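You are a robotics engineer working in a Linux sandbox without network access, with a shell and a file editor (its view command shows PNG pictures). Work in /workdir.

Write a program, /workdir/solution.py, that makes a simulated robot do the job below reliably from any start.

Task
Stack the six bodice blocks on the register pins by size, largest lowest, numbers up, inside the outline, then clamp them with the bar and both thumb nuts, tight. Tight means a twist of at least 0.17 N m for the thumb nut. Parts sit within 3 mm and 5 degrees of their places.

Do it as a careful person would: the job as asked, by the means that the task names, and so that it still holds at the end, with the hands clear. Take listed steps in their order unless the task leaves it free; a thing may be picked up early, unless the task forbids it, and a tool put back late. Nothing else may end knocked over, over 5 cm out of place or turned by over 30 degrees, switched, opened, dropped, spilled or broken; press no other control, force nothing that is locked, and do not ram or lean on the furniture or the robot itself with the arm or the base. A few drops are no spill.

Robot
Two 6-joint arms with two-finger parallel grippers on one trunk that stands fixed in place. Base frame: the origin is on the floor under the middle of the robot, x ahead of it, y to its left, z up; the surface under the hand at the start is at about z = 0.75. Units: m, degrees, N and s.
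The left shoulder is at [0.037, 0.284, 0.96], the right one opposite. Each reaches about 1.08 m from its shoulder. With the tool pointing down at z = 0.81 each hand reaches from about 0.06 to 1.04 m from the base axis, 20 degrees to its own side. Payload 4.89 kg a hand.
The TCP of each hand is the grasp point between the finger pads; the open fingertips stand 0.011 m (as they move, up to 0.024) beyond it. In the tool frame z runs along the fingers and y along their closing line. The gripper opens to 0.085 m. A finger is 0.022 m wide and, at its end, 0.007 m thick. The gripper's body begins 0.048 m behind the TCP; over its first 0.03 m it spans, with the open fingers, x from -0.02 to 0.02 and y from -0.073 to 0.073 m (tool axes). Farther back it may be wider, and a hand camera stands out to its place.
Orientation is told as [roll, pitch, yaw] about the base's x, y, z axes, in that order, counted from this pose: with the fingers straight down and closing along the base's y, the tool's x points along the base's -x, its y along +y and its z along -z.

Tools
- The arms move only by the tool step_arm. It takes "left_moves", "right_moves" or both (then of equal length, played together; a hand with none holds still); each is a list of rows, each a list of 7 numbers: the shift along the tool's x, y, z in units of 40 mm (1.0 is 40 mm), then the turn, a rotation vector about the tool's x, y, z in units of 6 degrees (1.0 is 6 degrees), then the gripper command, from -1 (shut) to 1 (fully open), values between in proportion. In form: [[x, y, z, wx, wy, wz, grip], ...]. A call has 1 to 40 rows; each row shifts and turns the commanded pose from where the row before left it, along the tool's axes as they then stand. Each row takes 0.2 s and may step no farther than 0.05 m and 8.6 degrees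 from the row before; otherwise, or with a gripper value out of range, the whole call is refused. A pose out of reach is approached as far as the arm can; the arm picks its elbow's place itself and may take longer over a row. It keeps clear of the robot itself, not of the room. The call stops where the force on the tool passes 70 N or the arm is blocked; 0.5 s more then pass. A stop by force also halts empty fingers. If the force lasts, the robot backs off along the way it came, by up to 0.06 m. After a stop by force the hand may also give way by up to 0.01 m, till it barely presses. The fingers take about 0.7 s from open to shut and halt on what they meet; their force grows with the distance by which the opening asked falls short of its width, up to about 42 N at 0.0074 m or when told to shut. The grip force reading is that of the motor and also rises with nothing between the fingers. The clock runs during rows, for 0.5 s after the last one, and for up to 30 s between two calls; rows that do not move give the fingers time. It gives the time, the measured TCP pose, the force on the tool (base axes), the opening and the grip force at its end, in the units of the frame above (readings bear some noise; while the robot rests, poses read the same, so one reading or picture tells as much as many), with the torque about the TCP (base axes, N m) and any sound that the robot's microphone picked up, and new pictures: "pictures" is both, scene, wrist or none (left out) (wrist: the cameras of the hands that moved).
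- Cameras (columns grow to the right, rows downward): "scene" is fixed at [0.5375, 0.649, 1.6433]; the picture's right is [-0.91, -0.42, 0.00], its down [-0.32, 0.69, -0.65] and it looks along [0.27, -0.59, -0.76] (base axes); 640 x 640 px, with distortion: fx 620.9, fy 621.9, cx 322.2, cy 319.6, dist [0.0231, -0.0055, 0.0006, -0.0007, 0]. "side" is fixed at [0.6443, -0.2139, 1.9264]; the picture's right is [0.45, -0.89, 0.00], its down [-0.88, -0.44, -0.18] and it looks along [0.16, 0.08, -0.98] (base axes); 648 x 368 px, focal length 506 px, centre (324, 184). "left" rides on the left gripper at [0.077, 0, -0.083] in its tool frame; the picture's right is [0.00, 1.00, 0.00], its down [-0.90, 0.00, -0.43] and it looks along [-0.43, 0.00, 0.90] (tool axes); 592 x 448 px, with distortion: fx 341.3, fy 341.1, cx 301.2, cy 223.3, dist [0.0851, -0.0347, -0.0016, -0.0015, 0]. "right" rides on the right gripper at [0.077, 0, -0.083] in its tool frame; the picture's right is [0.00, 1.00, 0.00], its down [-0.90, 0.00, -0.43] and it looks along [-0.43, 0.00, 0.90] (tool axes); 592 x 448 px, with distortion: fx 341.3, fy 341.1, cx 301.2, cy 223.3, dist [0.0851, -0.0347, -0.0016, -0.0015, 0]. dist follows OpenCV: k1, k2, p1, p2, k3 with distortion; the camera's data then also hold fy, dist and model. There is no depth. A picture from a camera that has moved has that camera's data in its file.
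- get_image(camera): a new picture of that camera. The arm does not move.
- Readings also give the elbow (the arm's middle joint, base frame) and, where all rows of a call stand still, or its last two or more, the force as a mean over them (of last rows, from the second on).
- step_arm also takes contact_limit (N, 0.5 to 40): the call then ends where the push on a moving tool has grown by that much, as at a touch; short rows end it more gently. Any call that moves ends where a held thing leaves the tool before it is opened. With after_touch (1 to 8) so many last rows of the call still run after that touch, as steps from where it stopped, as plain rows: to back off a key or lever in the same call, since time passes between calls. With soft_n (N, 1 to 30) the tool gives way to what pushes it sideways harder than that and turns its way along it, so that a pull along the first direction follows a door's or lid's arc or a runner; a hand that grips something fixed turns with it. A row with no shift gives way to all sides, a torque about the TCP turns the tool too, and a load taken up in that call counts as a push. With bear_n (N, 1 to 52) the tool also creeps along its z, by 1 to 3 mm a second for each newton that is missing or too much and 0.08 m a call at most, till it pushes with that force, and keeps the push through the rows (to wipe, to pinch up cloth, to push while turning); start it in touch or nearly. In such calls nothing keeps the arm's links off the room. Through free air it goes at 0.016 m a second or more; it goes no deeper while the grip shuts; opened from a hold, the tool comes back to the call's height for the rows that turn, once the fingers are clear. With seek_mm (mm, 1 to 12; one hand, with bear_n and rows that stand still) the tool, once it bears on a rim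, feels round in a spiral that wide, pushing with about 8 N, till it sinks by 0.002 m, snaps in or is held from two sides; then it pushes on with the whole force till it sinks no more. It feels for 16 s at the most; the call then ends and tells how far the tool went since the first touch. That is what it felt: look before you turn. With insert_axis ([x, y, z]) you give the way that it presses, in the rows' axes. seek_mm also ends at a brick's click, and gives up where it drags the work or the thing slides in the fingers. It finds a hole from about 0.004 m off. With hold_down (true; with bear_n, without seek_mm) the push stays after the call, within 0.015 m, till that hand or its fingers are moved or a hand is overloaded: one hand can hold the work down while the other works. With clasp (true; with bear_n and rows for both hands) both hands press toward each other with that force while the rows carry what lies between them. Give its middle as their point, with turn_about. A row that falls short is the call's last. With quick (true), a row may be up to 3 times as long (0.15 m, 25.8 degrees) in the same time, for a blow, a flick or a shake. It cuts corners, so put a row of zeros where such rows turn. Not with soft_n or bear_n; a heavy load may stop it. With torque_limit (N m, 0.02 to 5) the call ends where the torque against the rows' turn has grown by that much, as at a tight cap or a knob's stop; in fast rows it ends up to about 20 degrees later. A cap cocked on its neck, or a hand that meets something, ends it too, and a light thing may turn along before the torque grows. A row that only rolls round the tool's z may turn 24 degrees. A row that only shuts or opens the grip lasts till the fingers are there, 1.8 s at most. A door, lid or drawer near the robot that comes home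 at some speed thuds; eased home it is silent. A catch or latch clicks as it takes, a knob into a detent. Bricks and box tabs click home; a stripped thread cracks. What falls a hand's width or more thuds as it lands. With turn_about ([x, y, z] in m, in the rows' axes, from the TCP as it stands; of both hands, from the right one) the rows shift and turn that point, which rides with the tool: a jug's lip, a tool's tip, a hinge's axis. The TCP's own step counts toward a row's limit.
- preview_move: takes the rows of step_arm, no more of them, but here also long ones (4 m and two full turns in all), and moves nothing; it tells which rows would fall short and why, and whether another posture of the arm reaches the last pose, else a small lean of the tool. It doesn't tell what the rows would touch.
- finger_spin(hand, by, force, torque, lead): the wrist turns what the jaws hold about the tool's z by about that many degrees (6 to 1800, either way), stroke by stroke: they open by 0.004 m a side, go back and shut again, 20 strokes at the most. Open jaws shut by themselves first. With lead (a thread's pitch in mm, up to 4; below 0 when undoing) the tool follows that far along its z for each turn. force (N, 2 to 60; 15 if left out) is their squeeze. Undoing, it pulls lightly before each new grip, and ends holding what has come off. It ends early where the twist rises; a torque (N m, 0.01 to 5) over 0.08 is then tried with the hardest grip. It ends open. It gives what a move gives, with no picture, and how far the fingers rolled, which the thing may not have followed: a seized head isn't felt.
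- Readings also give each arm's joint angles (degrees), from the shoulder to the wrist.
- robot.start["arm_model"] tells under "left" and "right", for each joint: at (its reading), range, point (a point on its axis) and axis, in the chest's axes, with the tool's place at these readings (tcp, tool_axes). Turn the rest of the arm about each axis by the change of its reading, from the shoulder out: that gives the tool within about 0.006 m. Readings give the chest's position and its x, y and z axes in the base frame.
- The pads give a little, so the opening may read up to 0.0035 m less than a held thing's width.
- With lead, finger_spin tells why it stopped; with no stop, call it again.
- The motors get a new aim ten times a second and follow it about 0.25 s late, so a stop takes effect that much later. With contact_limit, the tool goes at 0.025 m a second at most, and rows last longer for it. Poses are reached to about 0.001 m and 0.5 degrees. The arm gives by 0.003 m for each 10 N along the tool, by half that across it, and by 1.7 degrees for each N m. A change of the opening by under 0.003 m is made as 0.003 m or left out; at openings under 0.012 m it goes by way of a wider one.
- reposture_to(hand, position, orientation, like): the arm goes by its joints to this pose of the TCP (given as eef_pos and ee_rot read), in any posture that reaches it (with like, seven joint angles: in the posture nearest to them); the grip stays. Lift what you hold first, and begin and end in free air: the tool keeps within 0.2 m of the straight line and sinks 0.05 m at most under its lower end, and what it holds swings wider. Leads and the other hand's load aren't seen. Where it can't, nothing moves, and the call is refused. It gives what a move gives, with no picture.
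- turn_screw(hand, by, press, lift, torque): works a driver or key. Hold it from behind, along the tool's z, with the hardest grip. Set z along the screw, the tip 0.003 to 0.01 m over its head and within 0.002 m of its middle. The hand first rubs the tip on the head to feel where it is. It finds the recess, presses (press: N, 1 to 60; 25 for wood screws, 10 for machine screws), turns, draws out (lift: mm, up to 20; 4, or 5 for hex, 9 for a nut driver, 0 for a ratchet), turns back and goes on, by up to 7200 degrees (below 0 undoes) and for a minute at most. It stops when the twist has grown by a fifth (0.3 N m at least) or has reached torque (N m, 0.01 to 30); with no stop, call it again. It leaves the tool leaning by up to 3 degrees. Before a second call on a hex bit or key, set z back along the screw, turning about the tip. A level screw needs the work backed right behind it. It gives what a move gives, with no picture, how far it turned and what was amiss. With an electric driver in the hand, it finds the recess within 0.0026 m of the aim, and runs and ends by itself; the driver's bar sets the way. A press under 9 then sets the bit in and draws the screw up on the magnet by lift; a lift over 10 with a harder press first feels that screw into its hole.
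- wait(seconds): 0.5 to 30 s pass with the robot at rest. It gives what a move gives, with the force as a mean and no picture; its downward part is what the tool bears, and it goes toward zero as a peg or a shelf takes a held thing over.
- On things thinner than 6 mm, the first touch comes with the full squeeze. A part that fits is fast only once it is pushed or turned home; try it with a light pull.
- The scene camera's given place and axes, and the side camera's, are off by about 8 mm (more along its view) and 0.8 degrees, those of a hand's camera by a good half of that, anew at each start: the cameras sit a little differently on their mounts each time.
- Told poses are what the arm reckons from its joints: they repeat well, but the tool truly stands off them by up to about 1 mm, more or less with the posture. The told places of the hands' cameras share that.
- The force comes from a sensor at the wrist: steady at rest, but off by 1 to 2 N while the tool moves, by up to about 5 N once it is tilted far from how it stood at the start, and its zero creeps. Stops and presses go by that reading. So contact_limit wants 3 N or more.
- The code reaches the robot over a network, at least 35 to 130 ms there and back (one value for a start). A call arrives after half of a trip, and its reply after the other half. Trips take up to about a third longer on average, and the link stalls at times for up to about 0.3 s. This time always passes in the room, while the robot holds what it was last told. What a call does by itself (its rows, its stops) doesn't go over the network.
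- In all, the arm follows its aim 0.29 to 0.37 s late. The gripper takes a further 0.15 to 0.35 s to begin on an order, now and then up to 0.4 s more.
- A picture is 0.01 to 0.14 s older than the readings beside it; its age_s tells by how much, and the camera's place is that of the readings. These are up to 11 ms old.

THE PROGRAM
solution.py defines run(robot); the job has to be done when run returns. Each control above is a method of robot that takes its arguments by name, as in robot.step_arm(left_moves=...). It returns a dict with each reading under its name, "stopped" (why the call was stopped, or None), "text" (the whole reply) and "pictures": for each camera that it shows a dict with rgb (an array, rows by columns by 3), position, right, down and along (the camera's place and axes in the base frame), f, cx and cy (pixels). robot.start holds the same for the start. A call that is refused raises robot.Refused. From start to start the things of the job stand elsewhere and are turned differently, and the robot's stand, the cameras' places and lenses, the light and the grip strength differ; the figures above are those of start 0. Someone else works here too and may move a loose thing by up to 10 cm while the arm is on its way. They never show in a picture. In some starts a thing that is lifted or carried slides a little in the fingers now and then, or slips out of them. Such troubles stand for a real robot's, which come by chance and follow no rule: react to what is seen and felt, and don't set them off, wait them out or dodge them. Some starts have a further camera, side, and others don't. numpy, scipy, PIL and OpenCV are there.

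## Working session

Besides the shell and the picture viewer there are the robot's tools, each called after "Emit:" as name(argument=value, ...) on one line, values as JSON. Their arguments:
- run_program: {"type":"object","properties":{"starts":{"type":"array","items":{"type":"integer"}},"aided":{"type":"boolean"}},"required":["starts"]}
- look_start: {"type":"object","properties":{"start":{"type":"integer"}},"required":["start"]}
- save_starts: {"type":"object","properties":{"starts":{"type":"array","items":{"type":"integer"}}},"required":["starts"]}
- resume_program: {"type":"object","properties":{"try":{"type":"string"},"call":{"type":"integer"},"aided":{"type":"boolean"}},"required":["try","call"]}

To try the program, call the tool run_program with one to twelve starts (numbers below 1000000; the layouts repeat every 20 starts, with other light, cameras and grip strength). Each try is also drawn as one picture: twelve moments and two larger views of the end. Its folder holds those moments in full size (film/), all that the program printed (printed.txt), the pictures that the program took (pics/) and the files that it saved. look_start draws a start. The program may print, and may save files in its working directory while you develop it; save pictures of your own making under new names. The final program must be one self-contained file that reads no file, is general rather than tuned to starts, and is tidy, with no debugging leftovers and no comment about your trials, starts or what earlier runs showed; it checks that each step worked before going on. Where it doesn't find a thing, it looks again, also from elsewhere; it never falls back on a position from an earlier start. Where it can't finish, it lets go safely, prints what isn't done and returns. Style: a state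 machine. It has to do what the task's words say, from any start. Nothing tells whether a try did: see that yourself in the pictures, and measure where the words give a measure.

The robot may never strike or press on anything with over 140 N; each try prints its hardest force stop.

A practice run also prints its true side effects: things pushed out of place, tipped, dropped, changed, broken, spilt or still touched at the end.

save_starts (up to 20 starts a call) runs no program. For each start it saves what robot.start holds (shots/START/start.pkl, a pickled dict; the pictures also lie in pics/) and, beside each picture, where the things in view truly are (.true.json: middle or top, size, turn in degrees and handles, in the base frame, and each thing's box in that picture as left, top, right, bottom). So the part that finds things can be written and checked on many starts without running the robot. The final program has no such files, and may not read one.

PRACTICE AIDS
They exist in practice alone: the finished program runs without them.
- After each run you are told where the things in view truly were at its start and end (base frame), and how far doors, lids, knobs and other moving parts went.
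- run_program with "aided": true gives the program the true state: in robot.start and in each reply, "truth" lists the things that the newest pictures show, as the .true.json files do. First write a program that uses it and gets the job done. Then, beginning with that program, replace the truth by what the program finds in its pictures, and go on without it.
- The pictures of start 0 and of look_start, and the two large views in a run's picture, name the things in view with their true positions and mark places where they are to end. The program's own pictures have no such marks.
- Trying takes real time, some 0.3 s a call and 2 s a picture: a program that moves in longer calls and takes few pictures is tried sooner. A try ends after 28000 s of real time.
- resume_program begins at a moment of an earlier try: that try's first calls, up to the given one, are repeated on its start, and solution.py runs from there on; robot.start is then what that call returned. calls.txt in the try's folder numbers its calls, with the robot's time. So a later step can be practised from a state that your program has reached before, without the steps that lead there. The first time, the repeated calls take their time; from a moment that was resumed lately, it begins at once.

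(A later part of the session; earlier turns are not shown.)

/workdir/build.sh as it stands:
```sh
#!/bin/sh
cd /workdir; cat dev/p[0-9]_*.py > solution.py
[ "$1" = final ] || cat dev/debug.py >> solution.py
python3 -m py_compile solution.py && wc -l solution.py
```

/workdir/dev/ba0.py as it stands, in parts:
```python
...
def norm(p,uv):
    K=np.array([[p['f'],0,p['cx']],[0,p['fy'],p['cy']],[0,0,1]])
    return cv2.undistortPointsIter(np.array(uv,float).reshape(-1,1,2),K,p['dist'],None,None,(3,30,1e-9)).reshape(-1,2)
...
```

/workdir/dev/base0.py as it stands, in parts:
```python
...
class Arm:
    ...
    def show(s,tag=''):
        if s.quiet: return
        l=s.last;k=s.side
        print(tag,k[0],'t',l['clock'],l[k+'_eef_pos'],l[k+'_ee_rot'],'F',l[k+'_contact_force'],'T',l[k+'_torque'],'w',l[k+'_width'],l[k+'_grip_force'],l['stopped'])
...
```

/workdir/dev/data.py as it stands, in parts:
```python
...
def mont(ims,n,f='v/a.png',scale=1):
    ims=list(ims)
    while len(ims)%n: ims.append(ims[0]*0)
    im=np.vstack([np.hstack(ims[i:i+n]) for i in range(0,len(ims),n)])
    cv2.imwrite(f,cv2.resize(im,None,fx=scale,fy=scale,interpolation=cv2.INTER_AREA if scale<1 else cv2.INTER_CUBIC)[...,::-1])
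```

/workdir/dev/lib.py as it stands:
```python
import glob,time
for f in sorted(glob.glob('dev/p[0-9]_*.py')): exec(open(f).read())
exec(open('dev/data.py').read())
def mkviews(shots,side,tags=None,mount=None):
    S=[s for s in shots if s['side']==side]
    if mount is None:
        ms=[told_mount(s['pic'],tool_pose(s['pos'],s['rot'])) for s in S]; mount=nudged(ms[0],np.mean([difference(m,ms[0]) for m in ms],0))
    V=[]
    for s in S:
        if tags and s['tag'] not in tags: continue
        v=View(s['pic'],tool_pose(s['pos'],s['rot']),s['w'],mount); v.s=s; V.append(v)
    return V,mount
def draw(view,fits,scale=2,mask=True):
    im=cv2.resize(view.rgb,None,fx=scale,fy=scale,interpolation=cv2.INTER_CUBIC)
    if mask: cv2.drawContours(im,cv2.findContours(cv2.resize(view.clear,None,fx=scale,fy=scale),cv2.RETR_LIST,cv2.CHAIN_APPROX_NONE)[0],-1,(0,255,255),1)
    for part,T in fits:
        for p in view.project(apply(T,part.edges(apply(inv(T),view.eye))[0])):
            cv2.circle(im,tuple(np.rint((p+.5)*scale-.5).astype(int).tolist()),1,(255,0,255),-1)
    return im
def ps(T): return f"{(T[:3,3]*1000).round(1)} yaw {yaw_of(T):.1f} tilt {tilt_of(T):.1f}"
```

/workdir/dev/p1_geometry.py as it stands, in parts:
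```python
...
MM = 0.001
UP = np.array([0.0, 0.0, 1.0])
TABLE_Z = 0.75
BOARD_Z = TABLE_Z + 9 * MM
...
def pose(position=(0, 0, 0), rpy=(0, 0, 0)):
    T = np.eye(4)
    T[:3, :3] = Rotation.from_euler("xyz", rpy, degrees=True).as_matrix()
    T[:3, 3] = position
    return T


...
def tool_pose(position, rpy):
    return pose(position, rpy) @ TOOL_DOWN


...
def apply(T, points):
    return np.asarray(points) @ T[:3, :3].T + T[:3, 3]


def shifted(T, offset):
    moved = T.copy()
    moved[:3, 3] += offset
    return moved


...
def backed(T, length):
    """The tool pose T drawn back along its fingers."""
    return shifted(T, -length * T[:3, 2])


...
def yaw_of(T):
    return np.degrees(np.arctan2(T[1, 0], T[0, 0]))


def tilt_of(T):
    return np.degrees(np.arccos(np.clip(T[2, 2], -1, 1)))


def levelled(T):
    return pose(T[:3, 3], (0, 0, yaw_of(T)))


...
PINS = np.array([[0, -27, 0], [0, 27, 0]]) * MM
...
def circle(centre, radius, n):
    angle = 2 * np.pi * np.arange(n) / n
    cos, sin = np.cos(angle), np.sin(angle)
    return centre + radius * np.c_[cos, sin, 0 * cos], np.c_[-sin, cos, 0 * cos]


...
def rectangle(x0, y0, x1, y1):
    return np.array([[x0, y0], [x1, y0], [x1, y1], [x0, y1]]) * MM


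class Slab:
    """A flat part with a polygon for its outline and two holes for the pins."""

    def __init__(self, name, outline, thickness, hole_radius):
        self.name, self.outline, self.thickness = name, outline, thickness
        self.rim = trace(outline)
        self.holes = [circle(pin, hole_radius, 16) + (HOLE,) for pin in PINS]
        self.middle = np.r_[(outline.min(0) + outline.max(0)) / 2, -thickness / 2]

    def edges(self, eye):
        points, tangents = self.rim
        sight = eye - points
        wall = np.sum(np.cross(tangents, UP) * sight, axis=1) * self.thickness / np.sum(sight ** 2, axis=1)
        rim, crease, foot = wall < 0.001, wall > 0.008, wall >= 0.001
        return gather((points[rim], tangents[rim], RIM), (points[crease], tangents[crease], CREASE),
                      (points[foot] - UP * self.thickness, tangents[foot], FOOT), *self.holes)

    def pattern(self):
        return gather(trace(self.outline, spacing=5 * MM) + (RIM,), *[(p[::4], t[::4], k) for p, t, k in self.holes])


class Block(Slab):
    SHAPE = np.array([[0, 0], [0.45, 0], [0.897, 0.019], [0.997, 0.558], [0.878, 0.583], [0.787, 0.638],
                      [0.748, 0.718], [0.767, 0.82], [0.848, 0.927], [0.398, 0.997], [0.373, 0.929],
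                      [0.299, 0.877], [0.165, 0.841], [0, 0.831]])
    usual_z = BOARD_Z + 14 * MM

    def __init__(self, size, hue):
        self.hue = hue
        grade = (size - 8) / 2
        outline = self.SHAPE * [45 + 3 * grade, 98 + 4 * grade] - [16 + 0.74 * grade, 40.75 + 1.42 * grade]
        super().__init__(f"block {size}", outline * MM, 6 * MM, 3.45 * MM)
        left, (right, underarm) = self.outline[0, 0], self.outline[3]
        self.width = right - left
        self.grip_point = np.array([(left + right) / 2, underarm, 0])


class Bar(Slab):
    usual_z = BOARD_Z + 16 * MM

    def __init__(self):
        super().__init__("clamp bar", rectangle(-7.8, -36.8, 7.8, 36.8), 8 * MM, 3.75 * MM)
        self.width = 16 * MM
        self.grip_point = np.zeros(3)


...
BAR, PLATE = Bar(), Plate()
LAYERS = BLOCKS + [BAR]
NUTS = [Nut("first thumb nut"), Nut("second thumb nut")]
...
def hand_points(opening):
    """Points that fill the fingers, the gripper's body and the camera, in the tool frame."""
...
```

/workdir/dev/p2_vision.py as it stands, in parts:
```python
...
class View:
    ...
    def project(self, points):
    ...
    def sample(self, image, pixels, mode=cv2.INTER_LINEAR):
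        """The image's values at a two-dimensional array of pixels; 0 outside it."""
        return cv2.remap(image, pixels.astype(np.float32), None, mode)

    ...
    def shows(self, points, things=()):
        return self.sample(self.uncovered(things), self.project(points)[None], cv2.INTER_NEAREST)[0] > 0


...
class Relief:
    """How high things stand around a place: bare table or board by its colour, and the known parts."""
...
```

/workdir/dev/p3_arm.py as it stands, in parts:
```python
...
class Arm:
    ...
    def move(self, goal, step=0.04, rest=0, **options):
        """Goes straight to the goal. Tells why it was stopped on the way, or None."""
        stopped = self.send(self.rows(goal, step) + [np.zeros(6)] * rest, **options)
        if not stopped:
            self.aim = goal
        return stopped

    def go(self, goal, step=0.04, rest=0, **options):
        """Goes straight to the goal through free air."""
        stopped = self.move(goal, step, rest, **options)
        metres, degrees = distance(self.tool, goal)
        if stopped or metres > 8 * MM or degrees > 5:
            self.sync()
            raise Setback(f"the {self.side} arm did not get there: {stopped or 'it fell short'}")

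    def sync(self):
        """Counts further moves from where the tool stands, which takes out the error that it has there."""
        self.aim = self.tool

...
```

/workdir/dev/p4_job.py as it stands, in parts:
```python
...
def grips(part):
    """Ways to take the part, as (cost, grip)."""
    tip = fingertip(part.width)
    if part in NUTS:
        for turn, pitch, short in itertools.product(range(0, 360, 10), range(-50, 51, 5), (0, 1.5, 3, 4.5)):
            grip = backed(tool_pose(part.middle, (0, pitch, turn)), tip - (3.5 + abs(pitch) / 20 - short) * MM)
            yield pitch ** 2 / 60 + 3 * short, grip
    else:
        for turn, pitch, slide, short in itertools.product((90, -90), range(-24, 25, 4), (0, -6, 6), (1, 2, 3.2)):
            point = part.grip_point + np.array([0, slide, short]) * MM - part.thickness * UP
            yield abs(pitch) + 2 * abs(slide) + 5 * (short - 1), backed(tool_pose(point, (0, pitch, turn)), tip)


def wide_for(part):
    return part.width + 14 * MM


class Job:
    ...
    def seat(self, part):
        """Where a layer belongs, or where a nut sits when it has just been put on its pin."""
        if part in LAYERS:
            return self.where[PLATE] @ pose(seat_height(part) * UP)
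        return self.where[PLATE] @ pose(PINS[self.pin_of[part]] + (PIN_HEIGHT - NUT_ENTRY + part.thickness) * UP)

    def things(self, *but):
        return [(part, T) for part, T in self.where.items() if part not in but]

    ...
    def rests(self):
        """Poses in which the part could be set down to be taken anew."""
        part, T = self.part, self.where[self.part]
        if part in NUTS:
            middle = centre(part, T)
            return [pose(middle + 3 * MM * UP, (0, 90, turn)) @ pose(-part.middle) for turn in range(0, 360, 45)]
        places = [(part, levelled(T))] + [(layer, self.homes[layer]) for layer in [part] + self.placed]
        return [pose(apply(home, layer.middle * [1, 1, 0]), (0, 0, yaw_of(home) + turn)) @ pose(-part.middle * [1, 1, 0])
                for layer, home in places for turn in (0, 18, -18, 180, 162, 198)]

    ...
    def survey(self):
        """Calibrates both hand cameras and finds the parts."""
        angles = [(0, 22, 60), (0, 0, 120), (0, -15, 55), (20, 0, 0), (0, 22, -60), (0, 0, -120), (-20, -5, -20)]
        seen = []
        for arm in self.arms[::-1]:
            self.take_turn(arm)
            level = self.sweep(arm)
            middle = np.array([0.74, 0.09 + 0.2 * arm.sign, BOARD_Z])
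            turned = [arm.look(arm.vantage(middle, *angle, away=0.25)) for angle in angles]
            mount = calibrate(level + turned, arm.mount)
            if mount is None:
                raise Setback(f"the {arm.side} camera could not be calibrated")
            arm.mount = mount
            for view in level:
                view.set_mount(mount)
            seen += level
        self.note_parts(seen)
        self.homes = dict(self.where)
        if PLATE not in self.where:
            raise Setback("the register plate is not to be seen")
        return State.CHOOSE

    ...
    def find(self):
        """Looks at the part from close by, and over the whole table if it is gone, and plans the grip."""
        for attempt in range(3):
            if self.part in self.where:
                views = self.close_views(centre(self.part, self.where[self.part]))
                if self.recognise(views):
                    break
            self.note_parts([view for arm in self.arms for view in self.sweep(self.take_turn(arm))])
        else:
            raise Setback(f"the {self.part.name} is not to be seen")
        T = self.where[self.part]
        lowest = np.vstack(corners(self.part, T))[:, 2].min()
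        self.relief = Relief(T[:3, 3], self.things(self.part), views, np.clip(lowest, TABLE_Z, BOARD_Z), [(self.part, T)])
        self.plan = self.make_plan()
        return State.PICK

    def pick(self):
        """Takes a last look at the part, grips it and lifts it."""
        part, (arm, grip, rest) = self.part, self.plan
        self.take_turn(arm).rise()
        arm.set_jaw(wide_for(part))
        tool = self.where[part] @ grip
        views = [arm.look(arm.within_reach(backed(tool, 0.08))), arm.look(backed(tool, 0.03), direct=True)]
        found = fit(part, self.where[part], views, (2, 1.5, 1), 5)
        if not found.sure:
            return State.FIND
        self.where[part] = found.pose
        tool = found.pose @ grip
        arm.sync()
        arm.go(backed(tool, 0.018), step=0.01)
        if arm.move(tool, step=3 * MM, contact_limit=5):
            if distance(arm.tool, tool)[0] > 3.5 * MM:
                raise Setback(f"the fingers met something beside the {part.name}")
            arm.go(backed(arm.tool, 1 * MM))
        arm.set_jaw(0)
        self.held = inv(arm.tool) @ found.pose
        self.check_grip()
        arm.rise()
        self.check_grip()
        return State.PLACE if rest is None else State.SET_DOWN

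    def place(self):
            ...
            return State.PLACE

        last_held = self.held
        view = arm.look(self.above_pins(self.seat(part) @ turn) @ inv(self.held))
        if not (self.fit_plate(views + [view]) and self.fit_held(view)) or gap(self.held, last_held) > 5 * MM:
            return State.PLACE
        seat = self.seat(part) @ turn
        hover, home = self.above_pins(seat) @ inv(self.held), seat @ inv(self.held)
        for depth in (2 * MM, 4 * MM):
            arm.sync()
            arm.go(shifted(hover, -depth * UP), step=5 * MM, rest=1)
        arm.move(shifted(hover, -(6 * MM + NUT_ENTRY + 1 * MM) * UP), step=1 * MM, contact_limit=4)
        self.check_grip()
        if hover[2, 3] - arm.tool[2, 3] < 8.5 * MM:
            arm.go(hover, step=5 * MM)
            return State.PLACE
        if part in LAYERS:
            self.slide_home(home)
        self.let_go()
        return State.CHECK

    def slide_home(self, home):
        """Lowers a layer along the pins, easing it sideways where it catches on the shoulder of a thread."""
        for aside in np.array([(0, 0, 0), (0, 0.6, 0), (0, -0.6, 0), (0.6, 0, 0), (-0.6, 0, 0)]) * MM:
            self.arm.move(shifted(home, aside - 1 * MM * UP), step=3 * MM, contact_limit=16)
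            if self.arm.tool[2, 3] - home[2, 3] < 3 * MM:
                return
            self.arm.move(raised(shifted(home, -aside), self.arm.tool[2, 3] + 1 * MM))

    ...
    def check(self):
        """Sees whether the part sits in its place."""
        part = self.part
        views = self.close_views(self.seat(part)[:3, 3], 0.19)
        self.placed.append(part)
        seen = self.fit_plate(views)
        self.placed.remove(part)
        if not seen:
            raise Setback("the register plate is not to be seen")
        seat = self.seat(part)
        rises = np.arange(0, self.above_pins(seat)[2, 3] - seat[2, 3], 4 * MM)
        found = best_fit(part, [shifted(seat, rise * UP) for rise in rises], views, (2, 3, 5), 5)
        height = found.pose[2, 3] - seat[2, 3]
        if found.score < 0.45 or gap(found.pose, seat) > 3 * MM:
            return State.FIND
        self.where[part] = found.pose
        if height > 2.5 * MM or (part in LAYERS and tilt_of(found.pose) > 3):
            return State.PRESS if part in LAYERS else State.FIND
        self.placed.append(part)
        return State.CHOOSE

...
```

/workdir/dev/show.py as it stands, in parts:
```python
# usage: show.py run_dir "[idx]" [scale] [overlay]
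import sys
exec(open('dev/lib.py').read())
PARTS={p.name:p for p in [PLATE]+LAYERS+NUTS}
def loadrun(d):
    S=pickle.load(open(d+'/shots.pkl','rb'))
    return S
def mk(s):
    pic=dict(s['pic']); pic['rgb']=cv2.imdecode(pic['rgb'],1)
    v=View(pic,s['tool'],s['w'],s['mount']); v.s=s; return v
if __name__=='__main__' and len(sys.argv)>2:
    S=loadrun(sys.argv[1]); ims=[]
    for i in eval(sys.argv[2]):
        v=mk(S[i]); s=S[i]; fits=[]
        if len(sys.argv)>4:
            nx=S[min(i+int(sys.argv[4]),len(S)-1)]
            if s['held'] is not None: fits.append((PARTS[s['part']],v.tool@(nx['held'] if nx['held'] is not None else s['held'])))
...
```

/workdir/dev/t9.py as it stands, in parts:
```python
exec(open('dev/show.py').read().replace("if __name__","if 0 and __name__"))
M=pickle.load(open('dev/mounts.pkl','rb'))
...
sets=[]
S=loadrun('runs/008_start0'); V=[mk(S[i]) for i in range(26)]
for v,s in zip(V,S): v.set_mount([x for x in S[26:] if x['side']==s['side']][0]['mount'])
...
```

Emit:
run_program(starts=[0])

```text
start 0: the program ran to its end; ended at 422 s after 216 calls; force stops 0; side effects: none; picture: runs/009_start0/film.png
truly, at the start (base frame, m): register plate middle [0.835, 0.092, 0.785], turned -94.0 degrees; bodice block middle [0.849, 0.32, 0.77], turned -92.0 degrees; bodice block middle [0.808, -0.05, 0.77], turned -91.0 degrees; bodice block middle [0.85, 0.232, 0.77], turned -88.0 degrees; bodice block middle [0.808, -0.233, 0.77], turned -90.0 degrees; bodice block middle [0.844, 0.417, 0.77], turned -87.0 degrees; bodice block middle [0.806, -0.138, 0.77], turned -86.0 degrees; clamp bar middle [0.743, 0.279, 0.771], turned 1.0 degrees; thumb nut middle [0.716, 0.107, 0.757], turned 68.0 degrees; thumb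 nut middle [0.705, -0.074, 0.766], turned -105.0 degrees; top rail middle [0.738, -0.425, 0.772], turned -90.0 degrees; binding reel middle [0.841, -0.342, 0.786], turned 0.0 degrees; nut parts board middle [0.778, -0.142, 0.758], turned -89.0 degrees; binding reel middle [0.841, -0.396, 0.786], turned 0.0 degrees; binding reel middle [0.841, -0.45, 0.786], turned 0.0 degrees; reel parts board middle [0.798, -0.45, 0.758], turned -90.0 degrees
truly, at the end (base frame, m): register plate middle [0.835, 0.092, 0.785], turned -94.0 degrees; bodice block middle [0.843, 0.091, 0.769], turned -93.0 degrees; bodice block middle [0.842, 0.092, 0.775], turned -94.0 degrees; bodice block middle [0.842, 0.093, 0.781], turned -94.0 degrees; bodice block middle [0.842, 0.094, 0.787], turned -94.0 degrees; bodice block middle [0.841, 0.093, 0.793], turned -94.0 degrees; bodice block middle [0.806, -0.138, 0.77], turned -86.0 degrees; clamp bar middle [0.743, 0.279, 0.771], turned 1.0 degrees; thumb nut middle [0.716, 0.107, 0.757], turned 68.0 degrees; thumb nut middle [0.705, -0.074, 0.766], turned -105.0 degrees; top rail middle [0.738, -0.425, 0.772], turned -90.0 degrees; end knob middle [0.738, -0.568, 0.769], turned -90.0 degrees; reel parts board middle [0.798, -0.45, 0.758], turned -90.0 degrees
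pick: the left arm did not get there: stopped in row 3 (left hand): the held thing left the tool; the commanded pose is now the measured one
Not done: block 10 is not in place; block 8 is not in place; clamp bar is not in place; first thumb nut is not in place; second thumb nut is not in place; first thumb nut is not tight; second thumb nut is not tight
```

```bash
cd /workdir; rm -rf runs/009_start0/pics; grep -E "^ +#|^[A-Z]|!!|best_fit.*, " runs/009_start0/log.txt | cut -c1-175 | sed -n '3,200p'
```

```text
PICK block 18 #32 t93
    #38 l t102 to [856.5 320.9 786. ] el 64 err [ 0.1 -0.1  0.3  0.2 -0.3 -0.1] F [-0.2, -0.1, 0.2] w 0.0743 5 
PLACE block 18 #41 t106
    #46 l t116 to [851.9  90.6 844.9] el 37 err [ 0.7  0.4 -0.  -0.2  0.2 -0. ] F [-0.1, -0.2, -0.1] w 0.0601  
    #47 l t117 to [851.9  90.6 842.9] el 37 err [-0.7 -0.1 -0.4  0.5 -0.3  0. ] F [0.4, -0.2, -0.1] w 0.0601  
    #48 l t119 to [851.9  90.6 835.9] el 38 err [-0.4 -0.1 -0.2  0.5 -0.3  0. ] F [0.2, 0.2, -0.3] w 0.0601 4 
    #49 l t121 to [851.9  90.6 785.9] el 40 err [ 0.1 -0.4 42.2  0.5 -0.3  0. ] F [1.3, -0.1, -0.5] w 0.0601 16 stopped in row 7 (left hand): the force on the tool changed by 
    #51 l t125 to [851.9  91.2 785.9] el 40 err [-0.1  0.6  2.3 -0.2 -0.5 -0. ] F [0.0, -2.0, 5.2] w 0.0601 16 
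    #53 l t129 to [852.9  91.3 800.9] el 39 err [-0.1  0.5 -0.1  0.  -0.  -0. ] F [0.0, -0.4, -0.3] w 0.0739  
CHECK block 18 #55 t132
    best_fit block 18 [33, 34] sup 0.69 h 0.70 w 0.68 vis 1.00 [832.6 103.  772.4] yaw -93.0 tilt 0.4 d [-0.4  0.6  0.5  0.4 -0.1  0.6]
FIND block 16 #58 t137
PICK block 16 #60 t142
    #66 l t152 to [815.7 -49.6 787. ] el 33 err [-0.2 -0.8  0.1  0.1  0.1 -0.1] F [0.0, -0.2, 0.2] w 0.0712 5 
PLACE block 16 #69 t156
    #74 l t165 to [850.4  91.7 845.6] el 39 err [ 0.2  0.  -0.4  0.1 -0.  -0. ] F [0.1, -0.1, 0.1] w 0.0567  
    #75 l t166 to [850.4  91.7 843.6] el 39 err [ 0.1  0.   0.6  0.1 -0.  -0. ] F [0.7, -0.2, -0.2] w 0.0567  
    #76 l t168 to [850.4  91.7 836.6] el 39 err [-0.   0.1  0.3  0.1 -0.  -0. ] F [0.7, 0.1, -0.1] w 0.0567 4 
    #77 l t172 to [850.4  91.7 792.6] el 42 err [ 0.6 -0.4  0.9 -0.1  0.2 -0. ] F [-0.4, 0.8, 2.7] w 0.0567 16 
    #79 l t175 to [851.3  91.7 807.6] el 41 err [ 1.2 -0.9  0.4 -0.1  0.2 -0. ] F [0.0, 0.1, -0.5] w 0.0708  
CHECK block 16 #81 t177
    best_fit block 16 [42, 43] sup 0.71 h 0.65 w 0.66 vis 1.00 [833.  102.2 778. ] yaw -93.8 tilt 1.0 d [ 0.  -0.2  0.3 -1.  -0.  -0.2]
FIND block 14 #84 t183
PICK block 14 #86 t188
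    #92 l t196 to [857.2 232.9 787.1] el 59 err [-0.2 -0.8  0.5 -0.1 -0.   0.1] F [0.1, -0.1, 0.3] w 0.0685 5 
PLACE block 14 #95 t201
    #100 l t209 to [849.   92.3 843.6] el 45 err [ 0.2 -0.3  0.  -0.   0.1  0.2] F [0.2, -0.2, -0.1] w 0.054  
    #101 l t211 to [849.   92.3 841.6] el 45 err [ 0.2 -0.1  0.9 -0.  -0.  -0.3] F [-0.1, -0.1, -0.3] w 0.054  
    #102 l t213 to [849.   92.3 834.6] el 46 err [ 0.2  0.1 -0.1 -0.  -0.  -0.3] F [0.0, 0.2, -0.1] w 0.054 4 
    #103 l t216 to [849.   92.3 796.6] el 47 err [ 0.3 -0.2  1.8 -0.1 -0.  -0.3] F [0.2, -0.4, 2.1] w 0.054 16 
    #105 l t219 to [848.9  92.2 811.6] el 47 err [ 0.1  0.7  0.6  0.3  0.2 -0.3] F [0.3, 0.0, -0.6] w 0.0676  
CHECK block 14 #107 t221
    best_fit block 14 [51, 52] sup 0.71 h 0.78 w 0.68 vis 1.00 [832.9 102.9 783.8] yaw -93.9 tilt 0.6 d [-0.1  0.4  0.3 -0.6  0.1 -0.3]
FIND block 12 #110 t227
PICK block 12 #114 t238
    #120 r t246 to [ 811.9 -233.   787.6] el 79 err [ 0.6 -0.4  0.  -0.  -0.1 -0.2] F [-0.1, 0.1, 0.6] w 0.0651 5 
PLACE block 12 #123 t251
    #128 r t259 to [845.8  92.7 844.8] el 16 err [-0.1  0.7 -0.3 -0.   0.3 -0.3] F [-0.3, -0.3, -0.3] w 0.0508  
    #129 r t260 to [845.8  92.7 842.8] el 17 err [ 0.8 -0.4  0.3  0.2 -0.2  0.3] F [0.1, 0.0, -0.1] w 0.0508  
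    #130 r t262 to [845.8  92.7 835.8] el 17 err [ 0.9 -0.4  0.5  0.2 -0.2  0.3] F [0.0, 0.2, 0.2] w 0.0508 4 
    #131 r t264 to [845.8  92.7 803.8] el 20 err [ 0.4 -0.4 24.8  0.2 -0.   0.3] F [0.3, 0.4, 0.9] w 0.0508 16 stopped in row 8 (right hand): the force on the tool changed by 
    #133 r t268 to [845.8  93.3 803.8] el 20 err [ 0.5 -0.1  2.2 -0.2 -0.4 -0.2] F [-1.2, -0.3, 3.3] w 0.0508 16 
    #135 r t270 to [843.7  93.4 818.7] el 20 err [ 0.2 -0.3 -0.6 -0.2 -0.3 -0.2] F [0.3, 0.2, -0.4] w 0.0649  
CHECK block 12 #137 t273
    best_fit block 12 [60, 61] sup 0.60 h 0.71 w 0.59 vis 1.00 [833.2 102.5 790.2] yaw -93.6 tilt 0.3 d [ 0.3  0.   0.3  0.2  0.2 -0. ]
FIND block 10 #141 t284
    best_fit block 10 [62, 63] sup 0.65 h 0.64 w 0.61 vis 1.00 [834.5 424.3 773. ] yaw -86.7 tilt 1.0 d [ 0.   0.5 -0.8 -0.6 -0.3 -0.3]
PICK block 10 #143 t290
    #149 l t301 to [850.4 418.  788.6] el 66 err [-0.1  0.3  0.1 -0.  -0.   0.2] F [0.2, 0.1, 0.2] w 0.0624 5 
    #151 l t305 to [850.4 418.  808.6] el 66 err [-0.1  0.1 -0.1 -0.  -0.   0.2] F [-0.1, 0.1, -0.5] w 0.0367  stopped in row 3 (left hand): the held thing left the tool; the 
  !! Setback('the left arm did not get there: stopped in row 3 (left hand): the held thing left the tool; the commanded pose is now the measured one')
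RECOVER block 10 #151 t305
FIND block 10 #154 t309
    best_fit block 10 [66, 67] sup 0.67 h 0.64 w 0.61 vis 1.00 [834.4 424.6 772.9] yaw -87.1 tilt 1.1 d [-0.1  0.4 -0.6 -0.8 -0.1 -0.1]
PICK block 10 #157 t316
    #163 l t326 to [850.2 418.2 788.7] el 66 err [ 0.  -0.  -0.6  0.  -0.  -0.2] F [-0.3, 0.2, 0.2] w 0.0624 5 
PLACE block 10 #166 t331
    #171 l t340 to [846.6  93.9 845.2] el 43 err [ 0.2  0.5 -0.3 -0.1 -0.1 -0.3] F [-0.3, 0.0, 0.4] w 0.0481  
    #172 l t341 to [846.6  93.9 843.2] el 44 err [ 0.2  0.3 -0.4 -0.1 -0.1  0.2] F [-0.2, 0.3, 0.0] w 0.0481  
    #173 l t343 to [846.6  93.9 836.2] el 44 err [-0.2 -0.  -0.3 -0.1 -0.1  0.2] F [0.0, 0.2, -0.1] w 0.0481 4 
    #174 l t345 to [846.6  93.9 810.2] el 45 err [ 0.  -0.1  1.5 -0.  -0.   0.1] F [0.0, -0.2, 4.1] w 0.0481 16 
    #176 l t348 to [847.   93.9 825.2] el 44 err [-0.4 -0.1 -0.3 -0.  -0.   0.1] F [-0.1, -0.1, -0.5] w 0.0619  
CHECK block 10 #178 t351
    best_fit block 10 [73, 74] sup 0.65 h 0.60 w 0.63 vis 1.00 [833.3 102.5 795.6] yaw -94.0 tilt 4.0 d [ 0.2  0.1 -0.4 -4.   0.3 -0.3]
PRESS block 10 #181 t357
    #185 l t365 to [833.1 102.3 819.7] el 53 err [ 0.5 -0.4  0.2  0.2 -0.1  0.2] F [-0.2, 0.1, 1.5] w 0.0 12 
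CHECK block 10 #187 t367
    best_fit block 10 [75, 76] sup 0.64 h 0.58 w 0.61 vis 1.00 [833.1 102.6 795.4] yaw -94.1 tilt 3.9 d [ 0.2  0.2 -0.4 -3.9  0.1 -0.5]
PRESS block 10 #190 t374
    #194 l t382 to [832.9 102.4 819.5] el 53 err [-0.1 -0.2  0.2  0.2 -0.2  0.3] F [-0.8, 1.2, 2.6] w 0.0 12 
CHECK block 10 #196 t384
    best_fit block 10 [77, 78] sup 0.61 h 0.43 w 0.55 vis 1.00 [833.  102.8 795.7] yaw -93.8 tilt 4.8 d [ 0.2  0.2 -0.4 -4.8  0.1 -0.3]
PRESS block 10 #199 t390
    #203 l t398 to [832.8 102.6 819.8] el 53 err [-0.  -0.2  0.  -0.1 -0.1  0.2] F [-1.0, 0.3, 3.4] w 0.0 12 
CHECK block 10 #205 t401
    best_fit block 10 [79, 80] sup 0.63 h 0.53 w 0.61 vis 1.00 [833.4 102.6 795.4] yaw -94.0 tilt 4.3 d [ 0.3  0.1 -0.5 -4.3 -0.  -0.4]
PRESS block 10 #208 t407
    #212 l t415 to [833.  102.5 819.6] el 53 err [ 0.5 -0.4  0.2  0.1  0.1  0.1] F [-1.3, 0.4, 3.0] w 0.0 12 
FINISH block 10 #214 t417
```

```bash
cd /workdir; grep -E "best_fit.*\[[0-9]+\] |fit register" runs/009_start0/log.txt | cut -c1-175; python3 dev/show.py runs/009_start0 "[31,32,64,65,66,67,73,74,79]" 0.9 1
```

```text
    fit register plate [30, 31] sup 0.88 h 0.77 w 0.80 vis 0.74 [833.  102.3 765.9] yaw -93.6 tilt 0.0 d [ 0.4 -0.4  0.   0.   0.   0. ]
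    best_fit block 18 [31] sup 0.82 h 0.57 w 0.82 vis 0.86 [857.9 181.8 867.7] yaw -93.9 tilt 4.5 d [ 0.1  0.4 -2.6  0.4 -4.5 -0.2]
    fit register plate [30, 31, 32] sup 0.88 h 0.77 w 0.81 vis 0.75 [833.1 102.4 765.9] yaw -93.6 tilt 0.0 d [ 0.1  0.   0.   0.   0.  -0.1]
    best_fit block 18 [32] sup 0.72 h 0.72 w 0.72 vis 0.87 [832.8 102.2 832.1] yaw -93.6 tilt 0.3 d [-0.3  0.1  0.4 -0.1  0.1 -0.1]
    fit register plate [33, 34] sup 0.91 h 0.82 w 0.87 vis 1.00 [833.  102.5 765.9] yaw -93.5 tilt 0.0 d [-0.1  0.1  0.1  0.   0.   0.1]
    fit register plate [39, 40] sup 0.90 h 0.84 w 0.87 vis 0.69 [832.9 102.4 765.7] yaw -93.5 tilt 0.0 d [-0.1 -0.1 -0.2  0.   0.   0. ]
    best_fit block 16 [40] sup 0.80 h 0.53 w 0.80 vis 0.85 [857.7 180.9 868.1] yaw -93.5 tilt 3.4 d [ 0.2 -0.4 -2.5  0.4 -3.6 -0.1]
    fit register plate [39, 40, 41] sup 0.91 h 0.84 w 0.85 vis 0.72 [833.  102.5 765.8] yaw -93.6 tilt 0.0 d [ 0.   0.1  0.1  0.   0.  -0. ]
    best_fit block 16 [41] sup 0.80 h 0.58 w 0.80 vis 0.85 [832.2 102.3 832.5] yaw -93.6 tilt 0.1 d [-0.3  0.1  0.4 -0.2  0.2 -0.1]
    fit register plate [42, 43] sup 0.92 h 0.86 w 0.88 vis 1.00 [833.  102.3 765.8] yaw -93.6 tilt 0.0 d [-0.  -0.1 -0.   0.   0.   0. ]
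    fit register plate [48, 49] sup 0.90 h 0.86 w 0.84 vis 0.72 [833.  102.4 765.6] yaw -93.6 tilt 0.0 d [ 0.   0.  -0.1 -0.   0.  -0. ]
    best_fit block 14 [49] sup 0.90 h 0.80 w 0.90 vis 0.85 [857.6 180.2 871.2] yaw -93.5 tilt 0.5 d [-0.1 -0.1 -0.  -0.4 -0.1 -0. ]
    fit register plate [48, 49, 50] sup 0.90 h 0.88 w 0.85 vis 0.72 [833.1 102.4 765.6] yaw -93.6 tilt 0.0 d [ 0.1  0.   0.   0.   0.  -0. ]
    best_fit block 14 [50] sup 0.89 h 0.78 w 0.89 vis 0.85 [833.3 102.3 831.5] yaw -93.4 tilt 0.0 d [-0.1  0.   0.3  0.2  0.2  0. ]
    fit register plate [51, 52] sup 0.93 h 0.87 w 0.90 vis 1.00 [833.  102.4 765.6] yaw -93.5 tilt 0.0 d [-0.   0.  -0.1 -0.   0.   0.1]
    fit register plate [57, 58] sup 0.92 h 0.86 w 0.92 vis 0.64 [833.2 101.7 765.6] yaw -93.7 tilt 0.0 d [ 0.1 -0.7 -0.   0.   0.  -0.1]
    best_fit block 12 [58] sup 0.84 h 0.94 w 0.84 vis 0.85 [797.8 134.7 871.4] yaw -93.5 tilt 0.5 d [ 0.1 -0.3  0.6 -0.5  0.2 -0.2]
    fit register plate [57, 58, 59] sup 0.92 h 0.86 w 0.90 vis 0.64 [833.1 101.7 765.7] yaw -93.6 tilt 0.0 d [-0.  -0.   0.1  0.   0.   0. ]
    best_fit block 12 [59] sup 0.86 h 0.89 w 0.86 vis 0.84 [833.6 101.3 833.2] yaw -93.4 tilt 0.5 d [-0.1  0.1  0.1  0.4  0.1  0.1]
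    fit register plate [60, 61] sup 0.89 h 0.81 w 0.84 vis 1.00 [832.9 102.5 765.9] yaw -93.6 tilt 0.0 d [-0.2  0.8  0.2  0.   0.   0. ]
    fit register plate [70, 71] sup 0.91 h 0.88 w 0.87 vis 0.89 [833.2 102.4 765.8] yaw -93.6 tilt 0.0 d [ 0.3 -0.1 -0.1  0.   0.   0. ]
    best_fit block 10 [71] sup 0.85 h 0.76 w 0.85 vis 0.84 [856.9 178.3 868.7] yaw -93.7 tilt 0.7 d [ 0.2  0.3 -0.1  0.4 -0.4  0.2]
    fit register plate [70, 71, 72] sup 0.91 h 0.88 w 0.84 vis 0.91 [833.2 102.4 765.7] yaw -93.5 tilt 0.0 d [-0.  -0.1 -0.1  0.   0.   0.1]
    best_fit block 10 [72] sup 0.90 h 0.88 w 0.90 vis 0.84 [832.6 102.1 831.2] yaw -93.9 tilt 1.2 d [ 1.1  0.  -0.2 -0.3 -1.3 -0.2]
    fit register plate [73, 74] sup 0.90 h 0.87 w 0.87 vis 1.00 [833.1 102.3 766. ] yaw -93.6 tilt 0.0 d [-0.1 -0.   0.3 -0.   0.  -0.1]
    fit register plate [75, 76] sup 0.90 h 0.86 w 0.87 vis 1.00 [832.9 102.4 765.8] yaw -93.6 tilt 0.0 d [-0.2  0.1 -0.2  0.   0.   0.1]
    fit register plate [77, 78] sup 0.88 h 0.84 w 0.85 vis 1.00 [832.8 102.6 766.1] yaw -93.5 tilt 0.0 d [-0.1  0.2  0.3  0.   0.   0. ]
    fit register plate [79, 80] sup 0.91 h 0.86 w 0.88 vis 1.00 [833.  102.5 765.9] yaw -93.6 tilt 0.0 d [ 0.2 -0.1 -0.2  0.   0.  -0.1]
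```

View /workdir/v/a.png

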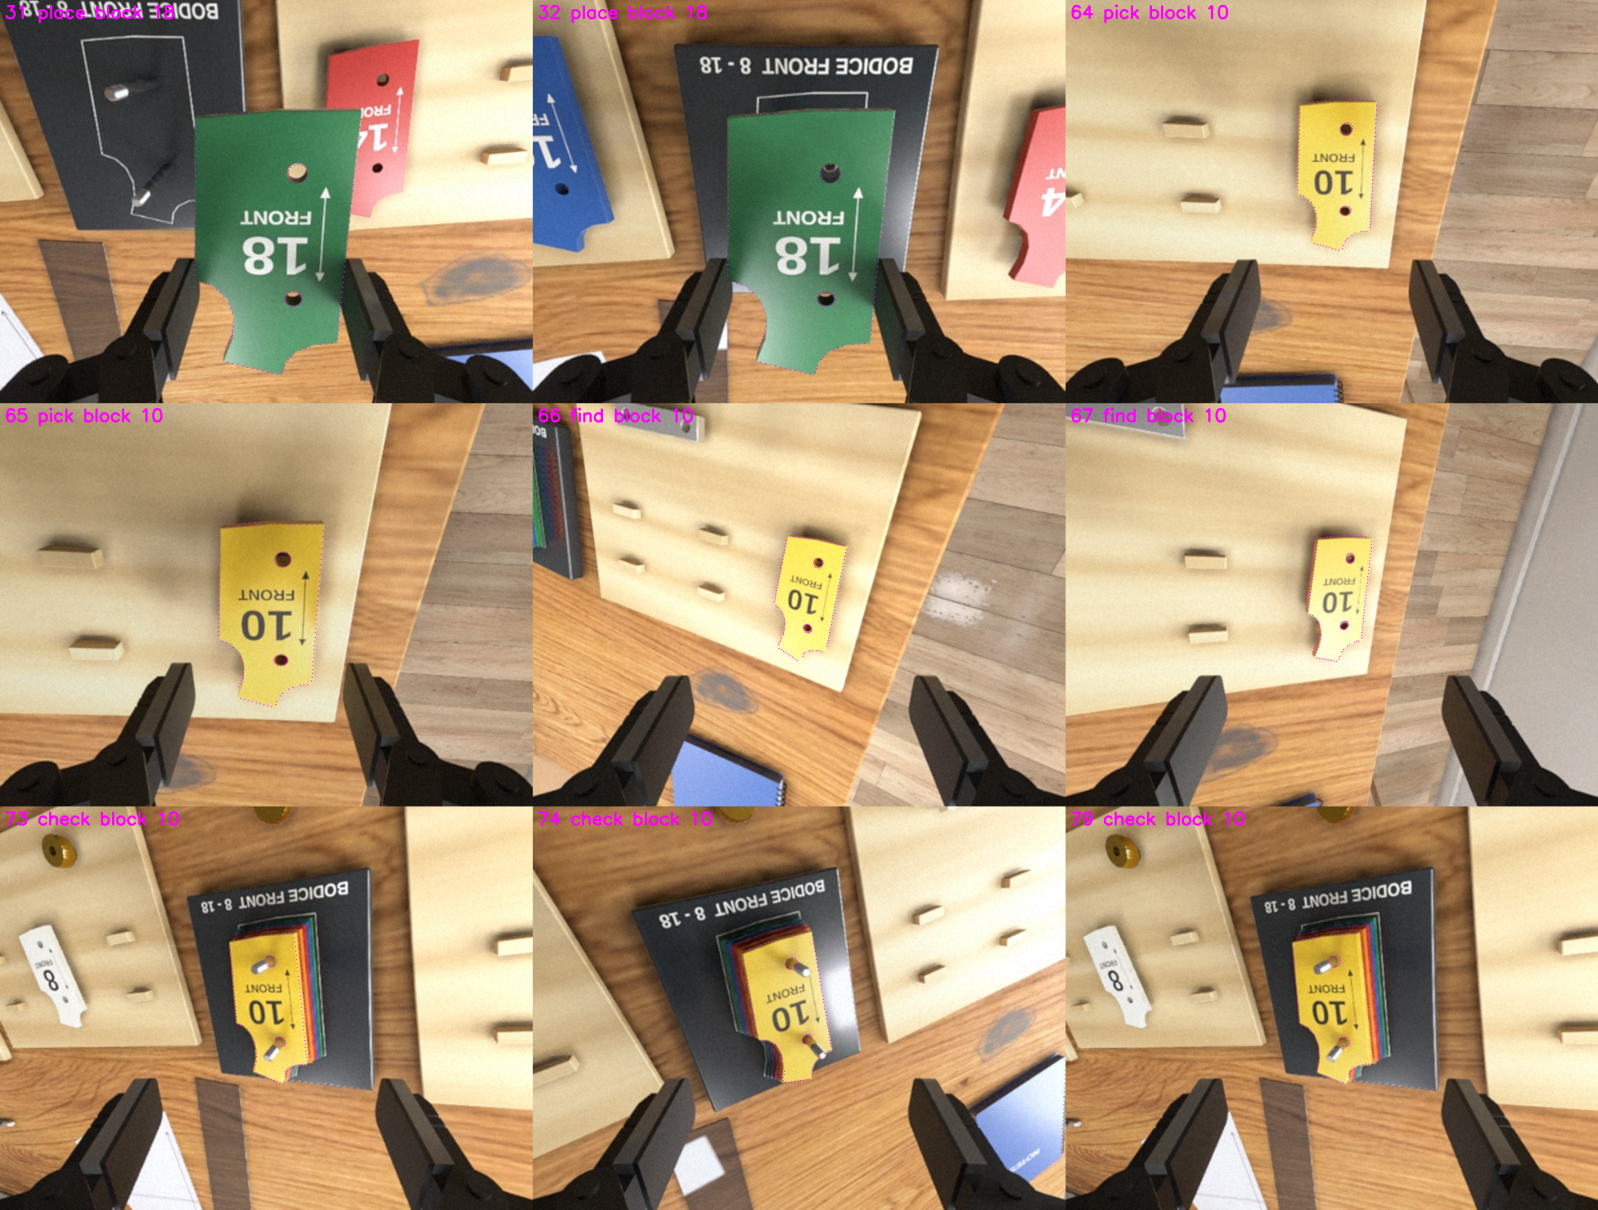

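```bash
cd /workdir; cat > dev/t10.py <<'E'
exec(open('dev/show.py').read().replace("if __name__","if 0 and __name__"))
S=loadrun('runs/008_start0'); W=S[26]['where']; ims=[]
V=[mk(s) for s in S[95:107]]
for p in LAYERS:
    T=W[p.name]
    v=min([v for v in V if v.shows(apply(T,p.rim[0])).mean()>0.9],key=lambda v:np.linalg.norm(v.eye[:2]-T[:2,3]))
    x,y=np.meshgrid(np.arange(-35,55,0.36),np.arange(80,-60,-0.36))
    T=levelled(T); T[2,3]=0.767
    im=v.sample(v.rgb,v.project(apply(T,np.dstack([x,y,0*x])*MM)))
    im=np.ascontiguousarray(im); px=lambda P:np.rint(np.c_[(P[:,0]/MM+35)/0.36,(80-P[:,1]/MM)/0.36]).astype(np.int32)
    cv2.polylines(im,[px(p.outline)],True,(255,0,255),1); cv2.circle(im,tuple(px(p.grip_point[None])[0].tolist()),3,(0,0,255),-1); ims.append(im)
mont(ims,7)
E
python3 dev/t10.py
```

```text
(no output)
```

View /workdir/v/a.png

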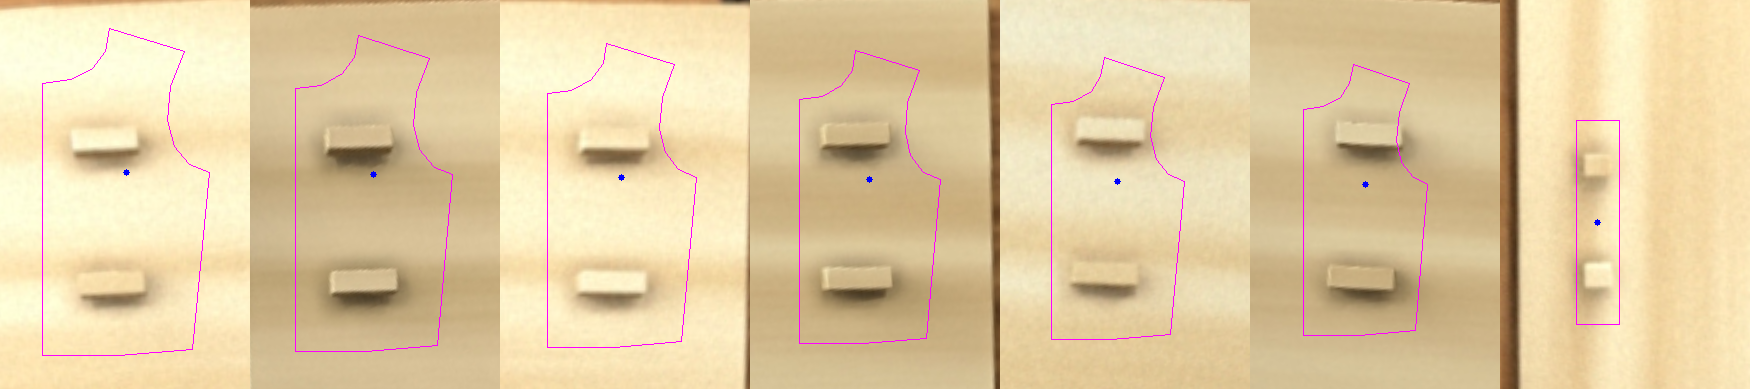

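```bash
cd /workdir; python3 - <<'E'
s=open('dev/p1_geometry.py').read()
s=s.replace('''class Slab:
''','''# The room taken by the two battens that a flat part lies on at first.
Stand = namedtuple("Stand", "outline thickness")


class Slab:
''')
s=s.replace('''    usual_z = BOARD_Z + 14 * MM
''','''    usual_z = BOARD_Z + 14 * MM
    stand = Stand(rectangle(-11, -27, 21, 37), 8 * MM)
''')
s=s.replace('''    usual_z = BOARD_Z + 16 * MM
''','''    usual_z = BOARD_Z + 16 * MM
    stand = Stand(rectangle(-4, -25, 4, 25), 8 * MM)
''')
open('dev/p1_geometry.py','w').write(s)

s=open('dev/p4_job.py').read()
old=s[s.index("        for turn, pitch, slide, short in"):s.index("def wide_for")]
new='''        for turn, pitch, slide, short in itertools.product((90, -90), range(-24, 25, 4), (0, -6, 6), (0, 2, 4, 5, 6)):
            point = part.grip_point + np.array([0, slide, short - 3 + abs(pitch) / 8]) * MM - part.thickness * UP
            if point[2] < -2.5 * MM:
                yield abs(pitch) + 2 * abs(slide) + short ** 2, backed(tool_pose(point, (0, pitch, turn)), tip)


'''
s=s.replace(old,new)
s=s.replace('''        self.relief = Relief(T[:3, 3], self.things(self.part), views, np.clip(lowest, TABLE_Z, BOARD_Z), [(self.part, T)])
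''','''        stands = [(part.stand, shifted(home, -part.thickness * UP)) for part, home in self.homes.items()]
        self.relief = Relief(T[:3, 3], self.things(self.part) + stands, views, np.clip(lowest, TABLE_Z, BOARD_Z),
                             [(self.part, T)])
''')
s=s.replace("        self.homes = dict(self.where)\n","        self.homes = {part: pose([*T[:2, 3], part.usual_z], (0, 0, yaw_of(T))) for part, T in self.things(PLATE, *NUTS)}\n")
s=s.replace("for layer in [part] + self.placed]","for layer in [part] + self.placed if layer in self.homes]")
old=s[s.index("        for depth in (2 * MM, 4 * MM):"):s.index("        arm.move(shifted(hover, -(6 * MM")]
new='''        arm.sync()
        arm.go(shifted(hover, -2 * MM * UP), step=5 * MM, rest=1)
        miss = (arm.tool @ self.held - seat)[:3, 3] * [1, 1, 0]
        if np.linalg.norm(miss) > 0.5 * MM:
            arm.aim = shifted(arm.aim, 0.7 * miss)
            arm.go(shifted(hover, -3 * MM * UP), step=5 * MM, rest=1)
'''
s=s.replace(old,new)
s=s.replace('''            self.slide_home(home)
''','''            tips = apply(home, hand_points(part.width))[:, 2].min()
            self.slide_home(shifted(home, UP * max(0, seat[2, 3] - part.thickness - tips)))
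''')
s=s.replace("self.arm.move(shifted(home, aside - 1 * MM * UP), step","self.arm.move(shifted(home, aside), step")
s=s.replace('''        height = found.pose[2, 3] - seat[2, 3]
''','''        height = apply(found.pose, PINS if part in LAYERS else [[0, 0, 0]])[:, 2].max() - seat[2, 3]
''')
s=s.replace("        if height > 2.5 * MM or (part in LAYERS and tilt_of(found.pose) > 3):","        if height > 2.5 * MM:")
open('dev/p4_job.py','w').write(s)
E
./build.sh
```

```text
1406 solution.py
```

Emit:
run_program(starts=[0])

```text
start 0: the program ran to its end; ended at 571 s after 292 calls; force stops 0; side effects: none; picture: runs/010_start0/film.png
truly, at the start (base frame, m): register plate middle [0.835, 0.092, 0.785], turned -94.0 degrees; bodice block middle [0.849, 0.32, 0.77], turned -92.0 degrees; bodice block middle [0.808, -0.05, 0.77], turned -91.0 degrees; bodice block middle [0.85, 0.232, 0.77], turned -88.0 degrees; bodice block middle [0.808, -0.233, 0.77], turned -90.0 degrees; bodice block middle [0.844, 0.417, 0.77], turned -87.0 degrees; bodice block middle [0.806, -0.138, 0.77], turned -86.0 degrees; clamp bar middle [0.743, 0.279, 0.771], turned 1.0 degrees; thumb nut middle [0.716, 0.107, 0.757], turned 68.0 degrees; thumb nut middle [0.705, -0.074, 0.766], turned -105.0 degrees; top rail middle [0.738, -0.425, 0.772], turned -90.0 degrees; binding reel middle [0.841, -0.342, 0.786], turned 0.0 degrees; nut parts board middle [0.778, -0.142, 0.758], turned -89.0 degrees; binding reel middle [0.841, -0.396, 0.786], turned 0.0 degrees; binding reel middle [0.841, -0.45, 0.786], turned 0.0 degrees; reel parts board middle [0.798, -0.45, 0.758], turned -90.0 degrees
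truly, at the end (base frame, m): register plate middle [0.835, 0.092, 0.785], turned -94.0 degrees; bodice block middle [0.843, 0.091, 0.769], turned -93.0 degrees; bodice block middle [0.842, 0.092, 0.775], turned -93.0 degrees; bodice block middle [0.842, 0.092, 0.781], turned -94.0 degrees; bodice block middle [0.842, 0.094, 0.787], turned -93.0 degrees; bodice block middle [0.841, 0.094, 0.793], turned -94.0 degrees; bodice block middle [0.841, 0.095, 0.799], turned -93.0 degrees; clamp bar middle [0.833, 0.102, 0.806], turned -93.0 degrees; thumb nut middle [0.716, 0.107, 0.757], turned 68.0 degrees; thumb nut middle [0.734, -0.165, 0.766], turned -116.0 degrees; top rail middle [0.738, -0.425, 0.772], turned -90.0 degrees; end knob middle [0.738, -0.568, 0.769], turned -90.0 degrees; reel parts board middle [0.798, -0.45, 0.758], turned -90.0 degrees
Not done: first thumb nut is not in place; second thumb nut is not in place; first thumb nut is not tight; second thumb nut is not tight
```

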